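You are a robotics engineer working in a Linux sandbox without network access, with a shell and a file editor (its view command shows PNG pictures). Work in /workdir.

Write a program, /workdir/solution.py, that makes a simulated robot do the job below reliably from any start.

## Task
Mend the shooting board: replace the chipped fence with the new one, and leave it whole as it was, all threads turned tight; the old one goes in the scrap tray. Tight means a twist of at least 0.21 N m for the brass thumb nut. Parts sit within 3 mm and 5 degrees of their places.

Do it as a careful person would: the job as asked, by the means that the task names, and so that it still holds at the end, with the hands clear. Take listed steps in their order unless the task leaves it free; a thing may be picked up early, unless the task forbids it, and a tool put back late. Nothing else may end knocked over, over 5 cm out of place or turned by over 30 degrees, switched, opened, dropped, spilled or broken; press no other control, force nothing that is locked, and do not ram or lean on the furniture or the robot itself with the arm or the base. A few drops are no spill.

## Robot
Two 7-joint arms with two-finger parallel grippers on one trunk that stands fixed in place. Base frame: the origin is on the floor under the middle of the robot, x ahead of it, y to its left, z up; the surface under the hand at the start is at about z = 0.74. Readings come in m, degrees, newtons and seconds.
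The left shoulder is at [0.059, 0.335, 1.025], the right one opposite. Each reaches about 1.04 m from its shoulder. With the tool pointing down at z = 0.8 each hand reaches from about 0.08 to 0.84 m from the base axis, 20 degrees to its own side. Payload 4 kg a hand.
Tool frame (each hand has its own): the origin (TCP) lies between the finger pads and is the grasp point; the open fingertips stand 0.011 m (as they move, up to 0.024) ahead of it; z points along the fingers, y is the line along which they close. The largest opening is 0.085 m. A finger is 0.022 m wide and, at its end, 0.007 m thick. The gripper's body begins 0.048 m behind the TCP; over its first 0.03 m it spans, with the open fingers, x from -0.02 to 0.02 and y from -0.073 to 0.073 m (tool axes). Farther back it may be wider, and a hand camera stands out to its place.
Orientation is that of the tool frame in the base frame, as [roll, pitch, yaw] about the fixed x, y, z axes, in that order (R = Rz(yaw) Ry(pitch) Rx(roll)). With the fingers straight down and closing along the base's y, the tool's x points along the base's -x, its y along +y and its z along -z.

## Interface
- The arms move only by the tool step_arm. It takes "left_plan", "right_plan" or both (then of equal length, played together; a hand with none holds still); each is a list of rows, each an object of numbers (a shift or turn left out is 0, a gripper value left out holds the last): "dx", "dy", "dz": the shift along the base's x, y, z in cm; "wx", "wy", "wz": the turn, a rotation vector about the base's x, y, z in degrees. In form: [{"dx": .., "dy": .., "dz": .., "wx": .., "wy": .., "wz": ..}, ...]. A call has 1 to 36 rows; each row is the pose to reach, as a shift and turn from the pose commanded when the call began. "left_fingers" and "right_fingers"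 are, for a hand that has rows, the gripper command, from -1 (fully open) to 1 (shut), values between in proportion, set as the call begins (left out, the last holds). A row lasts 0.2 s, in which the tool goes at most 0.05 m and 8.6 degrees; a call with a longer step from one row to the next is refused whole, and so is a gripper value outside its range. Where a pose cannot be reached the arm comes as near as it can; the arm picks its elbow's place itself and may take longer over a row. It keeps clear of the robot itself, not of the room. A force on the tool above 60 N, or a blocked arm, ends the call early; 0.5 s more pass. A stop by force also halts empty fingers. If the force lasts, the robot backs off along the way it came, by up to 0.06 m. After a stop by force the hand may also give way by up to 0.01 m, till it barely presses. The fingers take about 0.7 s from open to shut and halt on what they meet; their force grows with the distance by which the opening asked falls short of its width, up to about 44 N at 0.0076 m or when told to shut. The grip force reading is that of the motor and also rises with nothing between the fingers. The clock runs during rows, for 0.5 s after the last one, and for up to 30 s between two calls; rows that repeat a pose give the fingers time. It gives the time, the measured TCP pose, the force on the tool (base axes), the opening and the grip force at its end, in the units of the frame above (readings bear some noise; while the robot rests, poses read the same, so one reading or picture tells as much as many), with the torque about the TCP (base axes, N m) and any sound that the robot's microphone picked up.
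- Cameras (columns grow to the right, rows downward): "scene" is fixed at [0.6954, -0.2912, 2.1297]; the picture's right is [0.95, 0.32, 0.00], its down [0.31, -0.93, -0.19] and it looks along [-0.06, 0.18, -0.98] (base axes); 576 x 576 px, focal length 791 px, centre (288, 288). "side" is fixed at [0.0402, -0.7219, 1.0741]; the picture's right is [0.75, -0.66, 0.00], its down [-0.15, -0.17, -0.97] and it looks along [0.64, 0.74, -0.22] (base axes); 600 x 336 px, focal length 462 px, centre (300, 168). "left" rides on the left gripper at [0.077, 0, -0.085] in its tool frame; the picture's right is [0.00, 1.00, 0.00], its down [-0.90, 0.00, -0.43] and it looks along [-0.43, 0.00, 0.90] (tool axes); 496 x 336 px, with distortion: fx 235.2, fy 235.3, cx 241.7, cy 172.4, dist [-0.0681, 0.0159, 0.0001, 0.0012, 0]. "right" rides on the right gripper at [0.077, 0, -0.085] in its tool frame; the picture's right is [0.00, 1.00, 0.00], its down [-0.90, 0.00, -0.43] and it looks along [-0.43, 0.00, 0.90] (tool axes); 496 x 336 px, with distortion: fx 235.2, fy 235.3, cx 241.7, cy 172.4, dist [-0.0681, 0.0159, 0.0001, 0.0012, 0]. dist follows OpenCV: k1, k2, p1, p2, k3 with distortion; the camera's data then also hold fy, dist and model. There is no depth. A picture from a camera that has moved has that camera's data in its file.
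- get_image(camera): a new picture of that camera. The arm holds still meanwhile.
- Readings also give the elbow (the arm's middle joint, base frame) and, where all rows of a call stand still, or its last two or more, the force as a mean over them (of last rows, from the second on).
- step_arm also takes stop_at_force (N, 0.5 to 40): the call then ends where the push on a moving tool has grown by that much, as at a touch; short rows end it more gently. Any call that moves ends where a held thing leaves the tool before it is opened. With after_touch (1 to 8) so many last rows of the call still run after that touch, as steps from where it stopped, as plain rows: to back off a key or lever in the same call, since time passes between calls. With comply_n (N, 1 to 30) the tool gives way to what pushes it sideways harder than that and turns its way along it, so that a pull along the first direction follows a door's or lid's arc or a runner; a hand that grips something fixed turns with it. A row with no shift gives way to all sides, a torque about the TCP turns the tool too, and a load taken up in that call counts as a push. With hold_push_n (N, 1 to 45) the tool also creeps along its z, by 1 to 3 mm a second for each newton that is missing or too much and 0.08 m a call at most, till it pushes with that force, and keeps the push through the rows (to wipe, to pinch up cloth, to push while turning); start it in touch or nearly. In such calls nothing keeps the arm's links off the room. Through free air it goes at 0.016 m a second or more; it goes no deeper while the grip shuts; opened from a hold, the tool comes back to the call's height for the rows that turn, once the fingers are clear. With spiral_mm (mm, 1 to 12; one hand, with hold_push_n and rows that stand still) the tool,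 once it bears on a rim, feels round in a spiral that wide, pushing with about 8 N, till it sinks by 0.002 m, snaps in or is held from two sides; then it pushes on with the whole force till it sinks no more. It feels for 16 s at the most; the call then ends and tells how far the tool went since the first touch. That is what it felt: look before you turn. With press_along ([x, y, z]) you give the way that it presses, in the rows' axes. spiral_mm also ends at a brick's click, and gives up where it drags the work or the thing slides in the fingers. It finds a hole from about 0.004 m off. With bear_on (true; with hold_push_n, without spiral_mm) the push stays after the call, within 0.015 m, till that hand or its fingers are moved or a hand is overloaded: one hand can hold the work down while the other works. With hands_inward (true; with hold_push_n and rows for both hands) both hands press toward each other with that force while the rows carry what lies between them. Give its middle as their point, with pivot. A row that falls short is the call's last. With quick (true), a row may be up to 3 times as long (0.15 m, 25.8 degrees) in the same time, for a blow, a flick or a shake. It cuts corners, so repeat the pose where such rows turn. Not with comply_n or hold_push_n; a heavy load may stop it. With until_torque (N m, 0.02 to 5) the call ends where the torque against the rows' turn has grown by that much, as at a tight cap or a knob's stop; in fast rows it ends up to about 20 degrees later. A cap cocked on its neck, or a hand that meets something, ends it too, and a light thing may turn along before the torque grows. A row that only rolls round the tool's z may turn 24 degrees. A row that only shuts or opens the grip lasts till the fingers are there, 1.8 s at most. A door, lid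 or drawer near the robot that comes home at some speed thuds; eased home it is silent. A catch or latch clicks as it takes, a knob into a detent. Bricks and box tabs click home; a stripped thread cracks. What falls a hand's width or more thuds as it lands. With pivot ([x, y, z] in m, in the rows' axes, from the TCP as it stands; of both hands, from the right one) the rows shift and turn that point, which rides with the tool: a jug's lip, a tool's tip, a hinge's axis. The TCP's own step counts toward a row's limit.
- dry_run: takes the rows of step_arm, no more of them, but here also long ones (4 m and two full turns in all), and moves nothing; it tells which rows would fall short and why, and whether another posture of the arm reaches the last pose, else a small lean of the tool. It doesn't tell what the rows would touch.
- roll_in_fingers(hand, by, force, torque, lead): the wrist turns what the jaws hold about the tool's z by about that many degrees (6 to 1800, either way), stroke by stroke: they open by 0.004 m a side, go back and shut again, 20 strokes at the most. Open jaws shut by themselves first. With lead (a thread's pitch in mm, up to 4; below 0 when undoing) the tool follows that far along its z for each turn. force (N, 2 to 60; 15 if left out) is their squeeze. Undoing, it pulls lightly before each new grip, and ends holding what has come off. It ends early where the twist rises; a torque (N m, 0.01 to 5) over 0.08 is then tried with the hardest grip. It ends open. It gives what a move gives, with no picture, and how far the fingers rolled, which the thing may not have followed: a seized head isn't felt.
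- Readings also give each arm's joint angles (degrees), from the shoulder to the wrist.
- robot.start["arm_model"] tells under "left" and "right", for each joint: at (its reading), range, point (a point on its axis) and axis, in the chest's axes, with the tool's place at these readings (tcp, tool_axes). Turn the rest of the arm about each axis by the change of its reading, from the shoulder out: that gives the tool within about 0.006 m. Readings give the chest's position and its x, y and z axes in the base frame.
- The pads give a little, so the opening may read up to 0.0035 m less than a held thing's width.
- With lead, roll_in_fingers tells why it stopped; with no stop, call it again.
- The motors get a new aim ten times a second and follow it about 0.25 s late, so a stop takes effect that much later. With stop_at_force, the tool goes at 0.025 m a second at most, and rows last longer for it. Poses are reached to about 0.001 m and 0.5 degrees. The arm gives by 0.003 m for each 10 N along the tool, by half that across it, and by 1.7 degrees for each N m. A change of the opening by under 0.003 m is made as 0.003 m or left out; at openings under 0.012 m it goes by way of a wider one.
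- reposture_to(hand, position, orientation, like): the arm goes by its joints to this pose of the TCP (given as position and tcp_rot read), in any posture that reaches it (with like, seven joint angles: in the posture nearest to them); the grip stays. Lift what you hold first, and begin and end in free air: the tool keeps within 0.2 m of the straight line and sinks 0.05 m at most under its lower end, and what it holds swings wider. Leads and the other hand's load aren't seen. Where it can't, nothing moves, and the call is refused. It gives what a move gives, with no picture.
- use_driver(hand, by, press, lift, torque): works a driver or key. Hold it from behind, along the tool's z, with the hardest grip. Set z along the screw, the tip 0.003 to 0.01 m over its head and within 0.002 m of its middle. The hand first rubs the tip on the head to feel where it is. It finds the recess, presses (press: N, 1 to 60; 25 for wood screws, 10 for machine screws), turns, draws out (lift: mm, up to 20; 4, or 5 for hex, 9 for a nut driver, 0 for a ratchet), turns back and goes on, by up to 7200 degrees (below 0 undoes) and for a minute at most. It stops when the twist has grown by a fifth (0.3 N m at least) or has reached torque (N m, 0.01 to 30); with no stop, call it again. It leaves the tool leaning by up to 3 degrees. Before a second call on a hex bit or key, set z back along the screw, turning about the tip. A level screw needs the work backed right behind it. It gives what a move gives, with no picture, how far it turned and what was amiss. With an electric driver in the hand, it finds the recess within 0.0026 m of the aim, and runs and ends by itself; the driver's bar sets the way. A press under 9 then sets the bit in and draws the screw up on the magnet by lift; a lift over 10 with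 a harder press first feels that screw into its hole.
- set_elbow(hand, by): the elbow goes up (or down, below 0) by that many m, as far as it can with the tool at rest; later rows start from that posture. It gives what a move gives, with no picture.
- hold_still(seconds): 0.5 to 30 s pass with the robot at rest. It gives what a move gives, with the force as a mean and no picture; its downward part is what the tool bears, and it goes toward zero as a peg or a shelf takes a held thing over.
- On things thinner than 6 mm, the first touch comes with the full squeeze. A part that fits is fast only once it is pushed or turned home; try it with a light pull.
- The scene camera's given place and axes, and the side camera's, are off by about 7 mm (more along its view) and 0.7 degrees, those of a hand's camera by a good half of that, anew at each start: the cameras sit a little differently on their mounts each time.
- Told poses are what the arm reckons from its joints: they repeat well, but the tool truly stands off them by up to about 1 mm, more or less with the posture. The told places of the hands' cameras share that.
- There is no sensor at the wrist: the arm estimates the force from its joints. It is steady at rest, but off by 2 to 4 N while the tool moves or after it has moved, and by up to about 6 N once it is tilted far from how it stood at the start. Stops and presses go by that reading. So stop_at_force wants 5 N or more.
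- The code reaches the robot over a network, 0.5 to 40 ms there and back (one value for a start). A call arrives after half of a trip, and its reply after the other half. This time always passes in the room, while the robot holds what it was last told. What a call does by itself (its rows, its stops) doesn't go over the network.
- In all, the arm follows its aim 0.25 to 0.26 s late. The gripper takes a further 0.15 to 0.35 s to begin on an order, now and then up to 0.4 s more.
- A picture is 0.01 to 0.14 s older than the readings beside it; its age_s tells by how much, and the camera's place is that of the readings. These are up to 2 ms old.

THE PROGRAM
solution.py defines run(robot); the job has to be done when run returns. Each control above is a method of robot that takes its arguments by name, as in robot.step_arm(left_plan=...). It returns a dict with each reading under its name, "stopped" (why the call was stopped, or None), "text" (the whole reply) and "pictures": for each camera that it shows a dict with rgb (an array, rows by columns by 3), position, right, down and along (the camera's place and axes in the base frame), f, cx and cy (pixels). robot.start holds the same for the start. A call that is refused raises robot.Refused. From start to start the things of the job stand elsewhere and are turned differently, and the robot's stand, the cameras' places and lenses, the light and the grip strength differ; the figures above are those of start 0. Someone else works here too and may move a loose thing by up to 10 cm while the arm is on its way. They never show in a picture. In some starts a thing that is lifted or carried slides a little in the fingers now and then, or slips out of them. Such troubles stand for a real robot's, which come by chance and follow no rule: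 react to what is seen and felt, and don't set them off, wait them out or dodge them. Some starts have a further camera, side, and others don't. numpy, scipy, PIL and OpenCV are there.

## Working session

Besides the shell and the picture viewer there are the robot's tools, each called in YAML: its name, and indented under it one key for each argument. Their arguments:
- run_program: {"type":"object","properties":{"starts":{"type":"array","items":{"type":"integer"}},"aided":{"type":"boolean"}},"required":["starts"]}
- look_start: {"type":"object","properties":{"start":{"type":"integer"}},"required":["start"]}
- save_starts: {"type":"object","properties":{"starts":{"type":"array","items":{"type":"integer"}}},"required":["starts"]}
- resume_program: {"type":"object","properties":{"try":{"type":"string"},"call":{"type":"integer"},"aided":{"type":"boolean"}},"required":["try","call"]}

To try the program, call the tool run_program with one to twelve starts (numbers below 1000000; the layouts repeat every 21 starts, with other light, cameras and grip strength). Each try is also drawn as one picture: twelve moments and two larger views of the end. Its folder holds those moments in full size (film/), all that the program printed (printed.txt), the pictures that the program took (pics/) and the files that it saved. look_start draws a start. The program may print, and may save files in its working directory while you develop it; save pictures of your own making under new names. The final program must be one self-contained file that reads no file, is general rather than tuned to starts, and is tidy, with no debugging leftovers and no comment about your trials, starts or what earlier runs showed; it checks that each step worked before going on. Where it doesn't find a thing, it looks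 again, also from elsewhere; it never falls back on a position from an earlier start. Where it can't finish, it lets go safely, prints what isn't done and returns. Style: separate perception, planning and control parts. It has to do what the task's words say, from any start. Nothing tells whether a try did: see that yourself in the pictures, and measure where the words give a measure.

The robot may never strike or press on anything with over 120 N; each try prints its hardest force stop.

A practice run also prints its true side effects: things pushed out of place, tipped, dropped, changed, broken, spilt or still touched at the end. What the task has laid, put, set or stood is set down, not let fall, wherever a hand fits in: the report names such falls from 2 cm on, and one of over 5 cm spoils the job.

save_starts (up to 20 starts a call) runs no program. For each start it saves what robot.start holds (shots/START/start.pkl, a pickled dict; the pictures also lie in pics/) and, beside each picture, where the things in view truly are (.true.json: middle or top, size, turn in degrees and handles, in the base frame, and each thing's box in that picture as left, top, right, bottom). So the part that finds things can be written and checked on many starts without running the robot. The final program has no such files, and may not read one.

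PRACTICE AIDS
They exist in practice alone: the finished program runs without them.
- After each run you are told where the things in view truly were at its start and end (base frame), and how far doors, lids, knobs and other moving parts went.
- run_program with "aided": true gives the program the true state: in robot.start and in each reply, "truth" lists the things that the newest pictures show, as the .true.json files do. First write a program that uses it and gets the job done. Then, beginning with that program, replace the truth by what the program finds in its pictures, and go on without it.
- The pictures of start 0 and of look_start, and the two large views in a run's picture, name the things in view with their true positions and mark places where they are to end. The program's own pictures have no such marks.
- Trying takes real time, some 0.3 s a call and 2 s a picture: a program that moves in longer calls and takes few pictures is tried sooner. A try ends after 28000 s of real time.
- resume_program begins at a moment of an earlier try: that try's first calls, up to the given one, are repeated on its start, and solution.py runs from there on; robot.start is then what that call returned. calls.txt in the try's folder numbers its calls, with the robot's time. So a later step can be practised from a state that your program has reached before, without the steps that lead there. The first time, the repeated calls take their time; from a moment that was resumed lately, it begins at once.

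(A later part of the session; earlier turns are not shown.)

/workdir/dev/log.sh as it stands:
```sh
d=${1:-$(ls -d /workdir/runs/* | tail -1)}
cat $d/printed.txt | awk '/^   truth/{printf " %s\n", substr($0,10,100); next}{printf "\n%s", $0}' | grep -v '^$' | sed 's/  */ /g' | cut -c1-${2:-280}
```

```bash
cd /workdir; bash dev/log.sh "" 330 | grep -v "^back" | sed 's/stopped in row .* (right hand): the force on the tool change./STOP/; s/ q \[[^]]*\]//; s/, (\[0.5, -0.049, 0.748\], 96.0, 0)//; s/ t[0-9.]* p/ /; s/ o 0.0[0-9]* [0-9.]*//'
```

```text
move  [0.7173, -0.0858, 0.851] e [-0.5 -0.8 0.2] [0.1 0.1 0. ] F [0.0, -0.6, -2.6] T [0.01, 0.04, -0.02] 
tip  [0.7177, -0.0863, 0.8443] e [-0.1 -1.3 -0. ] [ 0.1 0.1 -0.1] F [-0.3, 1.6, -0.3] T [-0.23, 0.01, -0.17] 
dith  [0.7177, -0.0864, 0.8447] e [-0.1 -1.4 0.4] [0.1 0.2 0. ] F [-0.2, 1.1, -0.9] T [-0.29, -0.01, 0.02] 
move  [0.7184, -0.0863, 0.8398] e [ 0.6 -1.3 -0. ] [0.1 0.2 0. ] F [-0.9, 0.4, -0.1] T [-0.13, -0.18, -0.07] [([0.72, -0.086, 0.82], -90.0, 0)]
play  [0.7185, -0.0857, 0.8398] e [-1.3 -0.7 -0. ] [0.1 0.4 0. ] F [-4.3, 0.1, -0.2] T [-0.21, -0.21, -0.09] 
play  [0.717, -0.0863, 0.8397] e [ 1.2 -1.3 -0.1] [ 0.1 -0. 0. ] F [1.8, 0.6, -2.7] T [-0.28, -0.3, -0.09] 
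play  [0.7175, -0.085, 0.8394] e [-0.3 -2. -0.4] [-0. 0.3 0.1] F [-0.9, -1.9, -2.0] T [0.03, -0.13, 0.13] 
play  [0.7181, -0.0864, 0.84] e [0.3 0.6 0.2] [0.2 0.2 0.1] F [1.3, 3.2, -1.1] T [-0.08, 0.03, -0.03] 
move  [0.718, -0.0864, 0.8397] e [ 0.2 -1.4 -0.1] [0.1 0.2 0.1] F [1.0, 1.9, -0.7] T [-0.02, 0.12, -0.06] 
offset 0.001 0 0
move  [0.7189, -0.0863, 0.8399] e [ 0.1 -1.3 0.1] [0.1 0.2 0. ] F [0.5, 0.3, -0.7] T [0.06, 0.12, -0.11] 
step  [0.7185, -0.0863, 0.8371] e [-0.3 -1.3 2.8] [ 0.1 -0. 0. ] F [-2.4, -0.3, 3.5] T [-0.03, -0.17, -0.09] 
dith  [0.7185, -0.0857, 0.8372] e [-0.3 -0.7 2.9] [ 0.2 -0. -0.1] F [-3.0, 0.5, 5.0] T [-0.17, -0.18, 0.02] 
ins  [0.7185, -0.0857, 0.8357] e [-0.3 -0.7 11.9] [ 0.2 0.1 -0.3] F [-1.3, 1.0, -0.3] T [-0.13, -0.32, 0.03] STOP [([0.721, -0.085, 0.817], -90.0, 0)]
move  [0.7184, -0.0863, 0.8412] e [-0.1 -0.6 1.2] [-0. -0.1 -0. ] F [-1.3, 0.9, -1.3] T [-0.24, -0.13, 0.05] 
offset 0 0.001 0
move  [0.7182, -0.0851, 0.8409] e [ 0.4 -1.1 1.1] [0.2 0. 0.2] F [-0.6, 0.4, -0.7] T [-0.14, -0.07, 0.05] 
step  [0.7186, -0.0849, 0.8374] e [ 0.8 -0.9 3.1] [-0. 0. 0.1] F [-0.4, -0.4, 1.0] T [-0.17, 0.1, 0.05] 
dith  [0.7182, -0.085, 0.8358] e [ 0.4 -1. 1.5] [-0.2 0.1 0.4] F [-0.2, -0.7, -1.2] T [-0.18, 0.08, 0.05] 
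ins  [0.7175, -0.085, 0.8247] e [-0.3 -1. 0.9] [-0.3 0.2 0.3] F [-1.6, -1.3, -1.5] T [-0.18, -0.06, -0.24] [([0.72, -0.085, 0.805], -90.0, 0)]
move  [0.7184, -0.085, 0.8411] e [ 0.6 -1. 1.1] [-0.2 -0. 0.4] F [0.2, 0.1, -1.7] T [-0.06, 0.17, -0.17] 
offset 0 0 0.8
move  [0.7185, -0.0853, 0.8406] e [ 0.7 -0.3 0.8] [-0.2 -0. -0. ] F [0.6, 0.7, -2.4] T [-0.06, 0.2, -0.16] 
step  [0.7186, -0.0853, 0.8373] e [ 0.8 -0.3 3. ] [-0.2 -0. -0. ] F [-1.0, 0.8, 2.1] T [-0.04, 0.31, -0.01] 
dith  [0.7177, -0.0857, 0.8353] e [-0.1 -0.7 1. ] [-0.1 -0. 0.2] F [-3.6, -0.4, -1.0] T [0.03, -0.34, -0.36] 
ins  [0.7184, -0.0856, 0.8256] e [ 0.6 -0.6 1.8] [ 0. -0.1 0.2] F [-1.2, 0.0, 1.8] T [0.07, -0.07, -0.41] [([0.721, -0.085, 0.806], -89.0, 0)]
move  [0.7186, -0.0858, 0.8403] e [ 0.8 -0.8 0.3] [-0. 0. 0.3] F [-1.1, 0.2, -2.0] T [-0.05, -0.08, -0.36] 
offset -0.0007 0.0007 -0.4
move  [0.7172, -0.0851, 0.8404] e [ 0.1 -0.8 0.6] [-0.1 0. 0.1] F [-1.4, -1.0, -1.1] T [-0.13, -0.06, -0.06] 
step  [0.7171, -0.0849, 0.8371] e [ 0. -0.6 2.8] [-0.1 0.2 0.3] F [-0.3, -0.6, 3.2] T [-0.06, 0.14, 0.09] 
dith  [0.7171, -0.085, 0.8347] e [ 0. -0.7 0.4] [-0.3 -0.1 0.2] F [0.8, -0.8, 0.2] T [-0.18, 0.05, 0.06] 
ins  [0.7171, -0.0852, 0.8245] e [ 0. -0.9 0.7] [-0.3 -0.2 0.3] F [1.9, -1.4, 0.6] T [-0.12, -0.13, 0.14] [([0.719, -0.085, 0.805], -90.0, 0)]
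move  [0.7169, -0.0851, 0.8403] e [-0.2 -0.8 0.3] [-0.2 -0.1 0.2] F [-1.4, 0.6, -2.6] T [-0.14, -0.29, -0.03] 
step  [0.7177, -0.0858, 0.8347] e [-0.1 -0.8 0.4] [-0.2 -0.1 0.2] F [0.8, 0.6, -1.0] T [0.04, 0.24, 0.0] 
dith  [0.7179, -0.0848, 0.835] e [0.1 0.2 0.7] [-0.3 -0. 0.1] F [0.2, 1.4, -0.2] T [-0.18, 0.1, -0.13] 
ins  [0.7178, -0.0853, 0.8245] e [ 0. -0.3 0.7] [-0.3 -0. 0.1] F [0.3, 1.5, -0.6] T [-0.34, 0.08, 0.17] [([0.72, -0.085, 0.805], -90.0, 0)]
play  [0.7184, -0.085, 0.8243] e [-0.9 0. 0.5] [-0.2 0.1 0.1] F [-2.6, 1.3, -1.2] T [-0.25, -0.01, 0.14] 
play  [0.7169, -0.0855, 0.8241] e [ 0.6 -0.5 0.3] [-0.2 -0.2 0.1] F [1.9, 1.1, -1.3] T [-0.19, -0.07, 0.05] 
play  [0.7175, -0.0849, 0.8238] e [-0.3 -1.4 -0. ] [-0.3 0.1 0.1] F [-1.1, -1.4, -0.8] T [-0.21, -0.03, 0.04] 
play  [0.7181, -0.0862, 0.825] e [0.3 0.3 1.2] [-0.2 -0. 0.1] F [0.1, 2.1, -1.0] T [-0.14, 0.07, -0.03] 
move  [0.7182, -0.0862, 0.8248] e [ 0.4 -1.2 1. ] [-0.2 -0. 0.1] F [0.3, 1.5, -1.0] T [-0.13, 0.06, -0.03] 
ins  [0.7184, -0.0857, 0.8031] e [ 0.6 -0.7 7.3] [-0.2 -0. 0.1] F [-0.4, 0.7, 0.6] T [-0.01, 0.0, 0.02] STOP [([0.721, -0.085, 0.784], -90.0, 0)]
open  [0.7183, -0.0857, 0.8031] e [-0.1 0. 0. ] [-0. 0. -0.] F [0.4, 0.7, -0.3] T [-0.01, 0.04, -0.03] [([0.721, -0.085, 0.784], -90.0, 0)]
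move  [0.7173, -0.0858, 0.8759] e [-0.5 -0.8 0.1] [-0.2 -0. 0.1] F [-1.1, 0.3, -1.3] T [0.08, -0.33, -0.11] [([0.721, -0.085, 0.784], -90.0, 0)]
move  [0.4779, -0.2197, 0.876] e [0.1 0.3 0.2] [ 0.2 -0. 0. ] F [0.0, 0.4, 0.5] T [0.1, 0.08, 0.02] 
move  [0.4771, -0.22, 0.7689] e [-0.7 0. 0.6] [ 0.2 -0. 0. ] F [0.3, 0.9, -0.1] T [-0.03, 0.03, -0.01] 
grip  [0.4775, -0.2196, 0.7686] e [-0.3 0.4 0.3] [ 0.2 -0. 0. ] F [0.4, 1.5, -0.9] T [-0.11, -0.02, -0.02] [([0.48, -0.219, 0.747], -90.0, 0)]
move  [0.4772, -0.2198, 0.8613] e [-0.6 0.2 0.5] [ 0.2 -0. 0. ] F [-0.8, -0.1, -0.2] T [0.1, -0.07, -0.03] 
move  [0.7174, -0.0849, 0.8613] e [-0.4 0.1 0.5] [0.2 0.1 0. ] F [-0.1, 0.3, -1.8] T [-0.15, 0.0, 0.03] [([0.72, -0.084, 0.84], -90.0, 0)]
tip  [0.7173, -0.085, 0.8486] e [-0.5 0. 0.3] [ 0.2 -0. 0. ] F [-1.2, 0.8, 1.3] T [-0.24, -0.32, 0.0] 
dith  [0.7173, -0.085, 0.8487] e [-0.5 0. 0.4] [ 0.1 -0.1 0.1] F [-0.8, -0.6, -0.2] T [-0.25, -0.14, -0.1] 
step  [0.7172, -0.0848, 0.834] e [-0.6 0.2 2.7] [ 0.1 -0.5 0. ] F [-2.2, 0.5, 3.2] T [-0.24, -0.27, -0.08] 
dith  [0.7178, -0.0851, 0.8313] e [ 0. -0.1 -0. ] [-0.1 -0. 0.3] F [0.0, -1.7, 0.1] T [-0.09, 0.27, -0.03] 
ins  [0.7169, -0.0849, 0.8245] e [-0.9 0.1 8.7] [-0.1 -0.1 0.1] F [1.2, -0.9, 1.0] T [-0.03, 0.13, 0.0] STOP [([0.719, -0.085, 0.803], -90.0, 0)]
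open  [0.7173, -0.0848, 0.8244] e [ 0.4 0.1 -0.1] [-0. 0. -0.] F [-0.1, 0.7, 0.1] T [-0.14, -0.07, 0.11] [([0.719, -0.085, 0.803], -90.0, 0)]
move  [0.7185, -0.0849, 0.8755] e [ 0.7 0.1 -0.3] [-0.1 -0.1 0.1] F [-0.2, 0.8, -0.6] T [-0.09, 0.02, -0.08] [([0.719, -0.085, 0.803], -90.0, 0)]
move  [0.498, -0.1298, 0.876] e [0.2 0.2 0.2] [ 0.1 -0.3 0.1] F [-1.1, 0.3, 1.4] T [0.1, -0.05, -0.01] 
move  [0.4982, -0.1294, 0.7678] e [ 0.4 0.6 -0. ] [-0.1 -0. 0.1] F [-0.3, 0.7, 0.5] T [0.0, 0.03, 0.06] 
grip  [0.4979, -0.1297, 0.7683] e [0.1 0.3 0.5] [0.3 0.3 0.1] F [-2.1, 1.1, 2.4] T [-0.07, -0.16, 0.04] [([0.501, -0.129, 0.749], 14.0, 1)]
move  [0.4982, -0.1299, 0.8612] e [0.4 0.1 0.4] [0.2 0.2 0.1] F [0.0, 0.8, -0.9] T [-0.09, 0.06, -0.15] 
move  [0.6685, -0.0853, 0.8602] e [ 0.7 -0.3 -0.6] [0.2 0.3 0. ] F [-0.4, 1.4, -1.2] T [-0.3, -0.07, -0.09] [([0.671, -0.085, 0.841], 14.0, 1)]
offset 0.002 0
move  [0.6703, -0.0849, 0.8547] e [ 0.5 0.1 -0.1] [0.2 0.2 0.1] F [0.5, 0.4, 0.4] T [-0.13, 0.26, 0.07] 
ins  [0.6704, -0.0848, 0.8502] e [ 0.6 0.2 14.4] [0.2 0.2 0.1] F [-0.9, -0.4, 0.1] T [-0.03, 0.03, 0.11] STOP [([0.673, -0.084, 0.831], 14.0, 1)]
move  [0.6704, -0.085, 0.855] e [ 0. -0.2 0. ] [0. 0. 0.] F [-0.5, -0.4, -0.5] T [-0.09, 0.05, 0.14] 
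offset 0 0.002
move  [0.6675, -0.0829, 0.8552] e [-0.3 0.1 0.4] [-0.2 -0.1 0.1] F [0.1, 0.8, -0.2] T [-0.04, -0.12, 0.05] 
ins  [0.6674, -0.0831, 0.8503] e [-0.4 -0.1 14.5] [-0.2 -0.1 0.1] F [-0.8, 0.3, 1.0] T [0.06, -0.03, 0.07] STOP [([0.67, -0.083, 0.83], 14.0, 1)]
move  [0.6676, -0.0833, 0.8543] e [ 0.2 -0.2 -0.7] [0. 0. 0.] F [-0.9, -0.1, -0.1] T [-0.04, -0.13, -0.02] 
offset 0.0012 0
move  [0.6693, -0.0847, 0.8539] e [ 0.3 0.3 -0.9] [-0.2 -0.1 0.1] F [-0.4, 0.1, -1.2] T [-0.1, -0.05, -0.03] 
ins  [0.6695, -0.0843, 0.8502] e [ 0.5 0.7 14.4] [-0.2 -0.1 0.1] F [-0.8, 0.3, 1.3] T [-0.16, 0.01, -0.03] STOP [([0.672, -0.084, 0.831], 14.0, 1)]
move  [0.669, -0.0845, 0.8555] e [-0.5 -0.2 0.5] [0. 0. 0.] F [0.5, 1.2, -1.3] T [-0.14, 0.1, -0.2] 
offset 0 0.0012
move  [0.668, -0.0842, 0.8548] e [ 0.2 -0.4 -0. ] [ 0.5 -0.1 -0.4] F [0.2, 0.8, -0.6] T [0.03, 0.03, -0.11] 
ins  [0.6672, -0.0855, 0.8456] e [-0.6 -1.7 9.8] [ 0.4 -0. -0.5] F [-2.4, -0.3, 0.4] T [-0.14, 0.0, -0.12] STOP [([0.67, -0.085, 0.826], 13.0, 0)]
move  [0.6694, -0.082, 0.8602] e [2.2 3.5 5.2] [ 0.4 -0.7 0.3] F [0.8, -0.2, 1.7] T [0.23, 0.25, 0.14] 
offset 0 0
move  [0.6679, -0.0837, 0.8546] e [ 0.1 1.3 -0.2] [0.1 0.3 0.1] F [0.5, 1.6, -0.8] T [-0.2, 0.09, -0.08] 
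ins  [0.6684, -0.0836, 0.8503] e [ 0.6 1.4 14.5] [0.1 0.3 0.1] F [-0.4, -0.2, 0.0] T [-0.08, 0.1, 0.11] STOP [([0.671, -0.083, 0.83], 14.0, 0)]
turn  [0.6676, -0.0841, 0.8503] e [-0.7 -0.5 1. ] [-0.2 0.1 0.3] F [0.8, 2.0, 2.3] T [-0.42, 0.0, -0.08] [([0.67, -0.085, 0.831], -26.0, 1)]
open  [0.6676, -0.0839, 0.8492] e [-0.7 -0.3 -0.1] [-0.2 0.1 0.3] F [-0.4, 0.6, 0.9] T [-0.17, -0.06, 0.09] [([0.659, -0.231, 0.756], -137.0, 78)]
grip  [0.669, -0.0874, 0.8487] e [-0.6 -0.2 -0.6] [ 0.2 -0.4 0.3] F [0.5, 1.0, 0.4] T [-0.04, 0.19, -0.08] {'heard': 'thud, thud, thud'}
turn  [0.668, -0.0835, 0.8484] e [-0.3 0.1 0.5] [-0.2 -0.2 0. ] F [0.7, 0.9, -0.1] T [-0.21, 0.12, 0.21] [([1.046, -0.708, 0.015], 8.0, 90)]
open  [0.6682, -0.0832, 0.8473] e [-0.1 0.4 -0.6] [-0.2 -0.2 0.1] F [0.3, 1.1, -0.1] T [-0.18, 0.04, 0.08] [([1.046, -0.708, 0.015], 8.0, 90)]
grip  [0.6693, -0.087, 0.8491] e [-0.3 0.2 0.2] [ 0.1 -0.1 -0. ] F [0.1, 0.2, 0.4] T [-0.03, 0.03, -0.1] 
turn  [0.6676, -0.0832, 0.8467] e [-0.7 0.4 -0.8] [-0.1 -0.3 0. ] F [-0.1, 1.3, 0.3] T [-0.07, -0.01, 0.03] [([1.046, -0.708, 0.015], 8.0, 90)]
open  [0.6677, -0.0834, 0.8478] e [-0.6 0.2 0.3] [-0.1 -0.3 0. ] F [0.1, 1.7, -0.1] T [-0.12, 0.01, 0.07] [([1.046, -0.708, 0.015], 8.0, 90)]
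grip  [0.6691, -0.0871, 0.8476] e [-0.5 0.1 -0.9] [ 0.4 -0.3 0.3] F [-0.3, 1.0, 0.3] T [0.03, 0.08, -0.09] 
turn  [0.668, -0.0846, 0.8468] e [-0.3 -1. -0.3] [-0.1 -0.2 0.1] F [0.4, 0.3, -0.4] T [0.02, -0.03, 0.07] [([1.046, -0.708, 0.015], 8.0, 90)]
lift  [0.6683, -0.0837, 0.8572] e [ 0. -0.1 0.1] [-0.1 -0.2 0.3] F [-0.1, 1.5, 0.2] T [-0.09, -0.04, -0.13] [([1.046, -0.708, 0.015], 8.0, 90)]
```

```bash
cd /workdir && ls && ls runs && cat dev/base3.py && cat solution.py | head -150
```

```text
dev
out
pics
runs
shots
solution.py
start0
003_start3
004_start0
005_start0
006_start3
007_start3
008_start3
009_start3
import numpy as np, pickle, os, time
from scipy.spatial.transform import Rotation as Rot
DOWN = Rot.from_euler('xyz',[180,0,180],degrees=True)
def down(yaw=0,lean=0):
    return Rot.from_euler('z',yaw,degrees=True)*Rot.from_euler('y',-lean,degrees=True)*DOWN
def fing(w): return float(np.clip(1-2*w/0.085,-1,1))
class R:
    def __init__(s,robot,h='right'):
        s.r=robot; s.last=robot.start; s.n=0; s.h=h; s.sync()
    def sync(s): s.cp=s.pos(); s.cr=s.rot()
    def pos(s): return np.array(s.last[s.h+'_position'])
    def rot(s): return Rot.from_euler('xyz',s.last[s.h+'_tcp_rot'],degrees=True)
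    def play(s,poses,fingers=None,tag='',**kw):
        rows=[]
        for p,R in poses:
            d=(np.array(p)-s.cp)*100; w=(R*s.cr.inv()).as_rotvec(degrees=True)
            rows.append(dict(dx=d[0],dy=d[1],dz=d[2],wx=w[0],wy=w[1],wz=w[2]))
        a={s.h+'_plan':rows}
        if fingers is not None: a[s.h+'_fingers']=fingers
        s.last=s.r.step_arm(**a,**kw)
        s.cp=np.array(poses[-1][0],float); s.cr=poses[-1][1]
        s.show(tag)
        if s.last['stopped']: s.sync()
        return s.last
    def move(s,p=None,R=None,fingers=None,step=0.04,astep=8,nmin=1,tag='move',**kw):
        if R is None: R=s.cr
        if p is None: p=s.cp
        d=np.array(p)-s.cp; w=(R*s.cr.inv()).as_rotvec(degrees=True)
        n=max(nmin,int(np.ceil(np.linalg.norm(d)/step)),int(np.ceil(np.linalg.norm(w)/astep)))
        return s.play([(s.cp+d*k/n,Rot.from_rotvec(w*k/n,degrees=True)*s.cr) for k in range(1,n+1)],fingers,tag,**kw)
    def show(s,tag):
        L=s.last;h=s.h
        e=(s.pos()-s.cp)*1000; w=(s.rot()*s.cr.inv()).as_rotvec(degrees=True)
        extra={k:v for k,v in L.items() if not k.startswith(('left','right','chest')) and k not in('text','truth','pictures','time','stopped')}
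        print(f"{tag:6s} t{L['time']:.1f} p",L[h+'_position'],'e',np.round(e,1),np.round(w,1),'F',L[h+'_force'],'T',L[h+'_ft_torque'],'o',L[h+'_opening'],L[h+'_gripper_force'],'q',np.round(L[h+'_joint angles']).astype(int),(L['stopped'] or '')[:60],{k:v for k,v in extra.items() if not k.startswith('stopped')} or '')
    def pic(s,c=None,name=None,show='nut'):
        o=s.r.get_image(camera=c or s.h)
        s.n+=1
        pickle.dump((o,s.last),open(f'p{s.n:03d}_{name or c or s.h}.pkl','wb'))
        if 'truth' in o and show: print('   truth',[(t['centre'],t['yaw'],t['tilt']) for t in o['truth'] if show in t['name']])
        return o
PITCH=0.00125
def tcp(G,R,d): return np.array(G)-R.apply([0,0,d])
def arc(r,G,a0,a1,z0,z1,lean,step):
    n=int(np.ceil(abs(a1-a0)/step)); out=[]
    for k in range(1,n+1):
        R=down(a0+(a1-a0)*k/n,lean); out.append((tcp([G[0],G[1],z0+(z1-z0)*k/n],R,0.016),R))
    return out
def go(r,G,yaw,lean,d=0.016,**kw):
    R=down(yaw,lean); return r.move(tcp(G,R,d),R,**kw)
def dither(r,dz,rad=0.0009,yaw=0.5,n=24,tag='dith',**kw):
    p0=r.cp.copy(); R0=r.cr; P=[]
    for k in range(1,n+1):
        a=rad*min(1,k/(n*0.6)); ph=k*2*np.pi/6.5
        P.append((p0+[a*np.cos(ph),a*np.sin(ph),dz*min(1,k/3)],Rot.from_euler('z',yaw*min(1,k/(n*0.6))*np.sin(k*2*np.pi/10),degrees=True)*R0))
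    P.append((p0+[0,0,dz],R0)); P.append(P[-1])
    return r.play(P,tag=tag,**kw)
def play_test(r,amp):
    p=r.cp.copy()
    for d in ([1,0],[-1,0],[0,1],[0,-1]):
        r.move(p+[d[0]*amp,d[1]*amp,0],nmin=4,tag='play')
    r.move(p,nmin=3)
import numpy as np, pickle, os, time
from scipy.spatial.transform import Rotation as Rot
DOWN = Rot.from_euler('xyz',[180,0,180],degrees=True)
def down(yaw=0,lean=0):
    return Rot.from_euler('z',yaw,degrees=True)*Rot.from_euler('y',-lean,degrees=True)*DOWN
def fing(w): return float(np.clip(1-2*w/0.085,-1,1))
class R:
    def __init__(s,robot,h='right'):
        s.r=robot; s.last=robot.start; s.n=0; s.h=h; s.sync()
    def sync(s): s.cp=s.pos(); s.cr=s.rot()
    def pos(s): return np.array(s.last[s.h+'_position'])
    def rot(s): return Rot.from_euler('xyz',s.last[s.h+'_tcp_rot'],degrees=True)
    def play(s,poses,fingers=None,tag='',**kw):
        rows=[]
        for p,R in poses:
            d=(np.array(p)-s.cp)*100; w=(R*s.cr.inv()).as_rotvec(degrees=True)
            rows.append(dict(dx=d[0],dy=d[1],dz=d[2],wx=w[0],wy=w[1],wz=w[2]))
        a={s.h+'_plan':rows}
        if fingers is not None: a[s.h+'_fingers']=fingers
        s.last=s.r.step_arm(**a,**kw)
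        s.cp=np.array(poses[-1][0],float); s.cr=poses[-1][1]
        s.show(tag)
        if s.last['stopped']: s.sync()
        return s.last
    def move(s,p=None,R=None,fingers=None,step=0.04,astep=8,nmin=1,tag='move',**kw):
        if R is None: R=s.cr
        if p is None: p=s.cp
        d=np.array(p)-s.cp; w=(R*s.cr.inv()).as_rotvec(degrees=True)
        n=max(nmin,int(np.ceil(np.linalg.norm(d)/step)),int(np.ceil(np.linalg.norm(w)/astep)))
        return s.play([(s.cp+d*k/n,Rot.from_rotvec(w*k/n,degrees=True)*s.cr) for k in range(1,n+1)],fingers,tag,**kw)
    def show(s,tag):
        L=s.last;h=s.h
        e=(s.pos()-s.cp)*1000; w=(s.rot()*s.cr.inv()).as_rotvec(degrees=True)
        extra={k:v for k,v in L.items() if not k.startswith(('left','right','chest')) and k not in('text','truth','pictures','time','stopped')}
        print(f"{tag:6s} t{L['time']:.1f} p",L[h+'_position'],'e',np.round(e,1),np.round(w,1),'F',L[h+'_force'],'T',L[h+'_ft_torque'],'o',L[h+'_opening'],L[h+'_gripper_force'],'q',np.round(L[h+'_joint angles']).astype(int),(L['stopped'] or '')[:60],{k:v for k,v in extra.items() if not k.startswith('stopped')} or '')
    def pic(s,c=None,name=None,show='nut'):
        o=s.r.get_image(camera=c or s.h)
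        s.n+=1
        pickle.dump((o,s.last),open(f'p{s.n:03d}_{name or c or s.h}.pkl','wb'))
        if 'truth' in o and show: print('   truth',[(t['centre'],t['yaw'],t['tilt']) for t in o['truth'] if show in t['name']])
        return o
PITCH=0.00125
def tcp(G,R,d): return np.array(G)-R.apply([0,0,d])
def arc(r,G,a0,a1,z0,z1,lean,step):
    n=int(np.ceil(abs(a1-a0)/step)); out=[]
    for k in range(1,n+1):
        R=down(a0+(a1-a0)*k/n,lean); out.append((tcp([G[0],G[1],z0+(z1-z0)*k/n],R,0.016),R))
    return out
def go(r,G,yaw,lean,d=0.016,**kw):
    R=down(yaw,lean); return r.move(tcp(G,R,d),R,**kw)
def dither(r,dz,rad=0.0009,yaw=0.5,n=24,tag='dith',**kw):
    p0=r.cp.copy(); R0=r.cr; P=[]
    for k in range(1,n+1):
        a=rad*min(1,k/(n*0.6)); ph=k*2*np.pi/6.5
        P.append((p0+[a*np.cos(ph),a*np.sin(ph),dz*min(1,k/3)],Rot.from_euler('z',yaw*min(1,k/(n*0.6))*np.sin(k*2*np.pi/10),degrees=True)*R0))
    P.append((p0+[0,0,dz],R0)); P.append(P[-1])
    return r.play(P,tag=tag,**kw)
def play_test(r,amp):
    p=r.cp.copy()
    for d in ([1,0],[-1,0],[0,1],[0,-1]):
        r.move(p+[d[0]*amp,d[1]*amp,0],nmin=4,tag='play')
    r.move(p,nmin=3)
def run(robot):
    x,y=0.72,-0.085
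    r=R(robot)
    r.cp=tcp([x,y,0.85],down(-180,-8),0.016); r.cr=down(-180,-8)
    go(r,[x,y,0.835],-180,-8)
    go(r,[x,y,0.8285],-180,-8,step=0.002,tag='tip'); dither(r,0)
    go(r,[x,y,0.824],-180,-8,step=0.002); r.pic(show='new')
    play_test(r,0.002)
    for dx,dy,a in [(0.001,0,0),(0,0.001,0),(0,0,0.8),(-0.0007,0.0007,-0.4)]:
        print('offset',dx,dy,a)
        go(r,[x+dx,y+dy,0.824],-180+a,-8,step=0.003)
        go(r,[x+dx,y+dy,0.8185],-180+a,-8,step=0.002,tag='step')
        dither(r,0)
        go(r,[x+dx,y+dy,0.808],-180+a,-8,step=0.003,stop_at_force=6,tag='ins'); r.pic(show='new')
        r.move(r.cp*[1,1,0]+[0,0,0.84],step=0.003)
    go(r,[x,y,0.8185],-180,-8,step=0.002,tag='step'); dither(r,0)
    go(r,[x,y,0.808],-180,-8,step=0.003,stop_at_force=6,tag='ins'); r.pic(show='new')
    play_test(r,0.0015)
    go(r,[x,y,0.78],-180,-8,step=0.004,stop_at_force=8,tag='ins'); r.pic(show='new')
    r.move(fingers=fing(0.06),tag='open'); r.pic(show='new')
    go(r,[x,y,0.86],-180,-8); r.pic(show='new')
    go(r,[0.48,-0.22,0.86],-180,-8)
    go(r,[0.48,-0.22,0.7525],-180,-8,step=0.02)
    r.move(fingers=1,nmin=1,tag='grip'); r.pic(show='bar')
    go(r,[0.48,-0.22,0.845],-180,-8)
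    go(r,[x,y,0.845],-180,-8); r.pic(show='bar')
    go(r,[x,y,0.8325],-180,-8,step=0.003,tag='tip'); dither(r,0)
    go(r,[x,y,0.8155],-180,-8,step=0.003,stop_at_force=6,tag='step'); dither(r,0)
    go(r,[x,y,0.80],-180,-8,step=0.004,stop_at_force=8,tag='ins'); r.pic(show='bar')
    r.move(fingers=fing(0.045),tag='open'); r.pic(show='bar')
    go(r,[x,y,0.86],-180,-8); r.pic(show='bar')
    go(r,[0.5,-0.13,0.86],-180,-8)
    go(r,[0.5,-0.13,0.752],-180,-8,step=0.02)
    r.move(fingers=1,nmin=1,tag='grip'); r.pic()
    go(r,[0.5,-0.13,0.845],-180,-8)
    x-=0.05
    go(r,[x,y,0.845],-180,-8); r.pic()
    for dx,dy in [(0.002,0),(0,0.002),(0.0012,0),(0,0.0012),(0,0)]:
        print('offset',dx,dy)
        go(r,[x+dx,y+dy,0.839],-180,-8)
        go(r,[x+dx,y+dy,0.82],-180,-8,step=0.003,stop_at_force=8,tag='ins'); r.pic()
        if dx or dy: r.move(r.cp*[1,1,0]+[0,0,0.855],step=0.01)
    z=r.pos()[2]-0.016*np.cos(np.radians(8))-0.001
    G=[x,y]; az=-160; H=60; lean=-8
    r.play(arc(r,G,-180,az-H,z,z,lean,8),tag='turn'); r.pic()
    for i in range(3):
        r.move(fingers=fing(0.040),tag='open'); r.pic()
        r.play(arc(r,G,az-H,az+H,z,z,lean,22),tag='back',quick=True)
        r.move(fingers=1,nmin=1,tag='grip')
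        z1=z-PITCH*2*H/360
        r.play(arc(r,G,az+H,az-H,z-0.001,z1-0.001,lean,8),tag='turn'); z=z1
        r.pic()
    r.move(r.cp+[0,0,0.01],step=0.003,stop_at_force=8,tag='lift'); r.pic()
```

```bash
cd /workdir && ls shots/0 shots/0/pics && cat shots/0/pics/*scene*.true.json | head -120; cat dev/tile.py; cat dev/log.sh
```

```text
shots/0:
pics
start.pkl

shots/0/pics:
000_left.json
000_left.png
000_left.true.json
000_right.json
000_right.png
000_right.true.json
000_scene.json
000_scene.png
000_scene.true.json
000_side.json
000_side.png
000_side.true.json
{"time_s": 0.0, "things": [{"name": "new fence", "centre": [0.644, -0.346, 0.752], "size": [0.038, 0.178, 0.024], "yaw": -10.0, "tilt": 0, "foot_top_z": [0.74, 0.764], "box": [204, 413, 274, 521]}, {"name": "clamping bar", "centre": [0.67, -0.085, 0.803], "size": [0.026, 0.144, 0.014], "yaw": -90.0, "tilt": 0, "foot_top_z": [0.796, 0.81], "box": [259, 300, 346, 341]}, {"name": "brass thumb nut", "centre": [0.62, -0.085, 0.818], "size": [0.03, 0.03, 0.017], "yaw": -90.0, "tilt": 0, "foot_top_z": [0.81, 0.827], "box": [265, 300, 283, 319]}, {"name": "brass thumb nut", "centre": [0.72, -0.085, 0.818], "size": [0.03, 0.03, 0.017], "yaw": -90.0, "tilt": 0, "foot_top_z": [0.81, 0.827], "box": [322, 319, 341, 337]}, {"name": "chipped fence", "centre": [0.67, -0.085, 0.784], "size": [0.038, 0.178, 0.024], "yaw": -90.0, "tilt": 0, "foot_top_z": [0.772, 0.796], "box": [249, 295, 356, 349]}, {"name": "scrap tray", "top": [0.645, 0.247, 0.746], "size": [0.106, 0.216], "yaw": -90.0}, {"name": "scrap tray", "centre": [0.645, 0.247, 0.756], "size": [0.12, 0.23, 0.032], "yaw": -90.0, "tilt": 0, "foot_top_z": [0.74, 0.772], "box": [274, 97, 416, 200]}, {"name": "shooting board", "centre": [0.64, -0.015, 0.781], "size": [0.33, 0.24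, 0.082], "yaw": -90.0, "tilt": 0, "foot_top_z": [0.74, 0.822], "box": [202, 176, 391, 393]}]}import sys,cv2,numpy as np,os
# tile.py out cols scale files...
out,cols,sc=sys.argv[1],int(sys.argv[2]),float(sys.argv[3])
ims=[]
for f in sys.argv[4:]:
    im=cv2.imread(f); im=cv2.resize(im,None,fx=sc,fy=sc,interpolation=cv2.INTER_CUBIC)
    cv2.putText(im,'/'.join(f.split('/')[-3:]).replace('/pics',''),(5,16),0,0.5,(0,255,0),1); ims.append(im)
H=max(i.shape[0] for i in ims);W=max(i.shape[1] for i in ims)
rows=(len(ims)+cols-1)//cols
M=np.zeros((rows*H,cols*W,3),np.uint8)
for k,i in enumerate(ims): M[k//cols*H:k//cols*H+i.shape[0],k%cols*W:k%cols*W+i.shape[1]]=i
cv2.imwrite(out,M)
d=${1:-$(ls -d /workdir/runs/* | tail -1)}
cat $d/printed.txt | awk '/^   truth/{printf " %s\n", substr($0,10,100); next}{printf "\n%s", $0}' | grep -v '^$' | sed 's/  */ /g' | cut -c1-${2:-280}
```

```bash
cd /workdir && python3 dev/tile.py out/a.png 2 1.5 start0/pics/000_scene.png start0/pics/000_right.png start0/pics/000_left.png start0/pics/000_side.png; ls runs/007_start3/pics | head -80; ls runs/007_start3/*.pkl | wc -l
```

```text
147_right.json
147_right.png
151_right.json
151_right.png
155_right.json
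155_right.png
157_right.json
157_right.png
159_right.json
159_right.png
161_right.json
161_right.png
163_right.json
163_right.png
166_right.json
166_right.png
169_right.json
169_right.png
175_right.json
175_right.png
181_right.json
181_right.png
187_right.json
187_right.png
193_right.json
193_right.png
199_right.json
199_right.png
205_right.json
205_right.png
210_right.json
210_right.png
216_right.json
216_right.png
222_right.json
222_right.png
224_right.json
224_right.png
227_right.json
227_right.png
231_right.json
231_right.png
233_right.json
233_right.png
235_right.json
235_right.png
237_right.json
237_right.png
239_right.json
239_right.png
242_right.json
242_right.png
244_right.json
244_right.png
246_right.json
246_right.png
248_right.json
248_right.png
250_right.json
250_right.png
254_right.json
254_right.png
256_right.json
256_right.png
258_right.json
258_right.png
260_right.json
260_right.png
262_right.json
262_right.png
265_right.json
265_right.png
267_right.json
267_right.png
269_right.json
269_right.png
271_right.json
271_right.png
275_right.json
275_right.png
47
```

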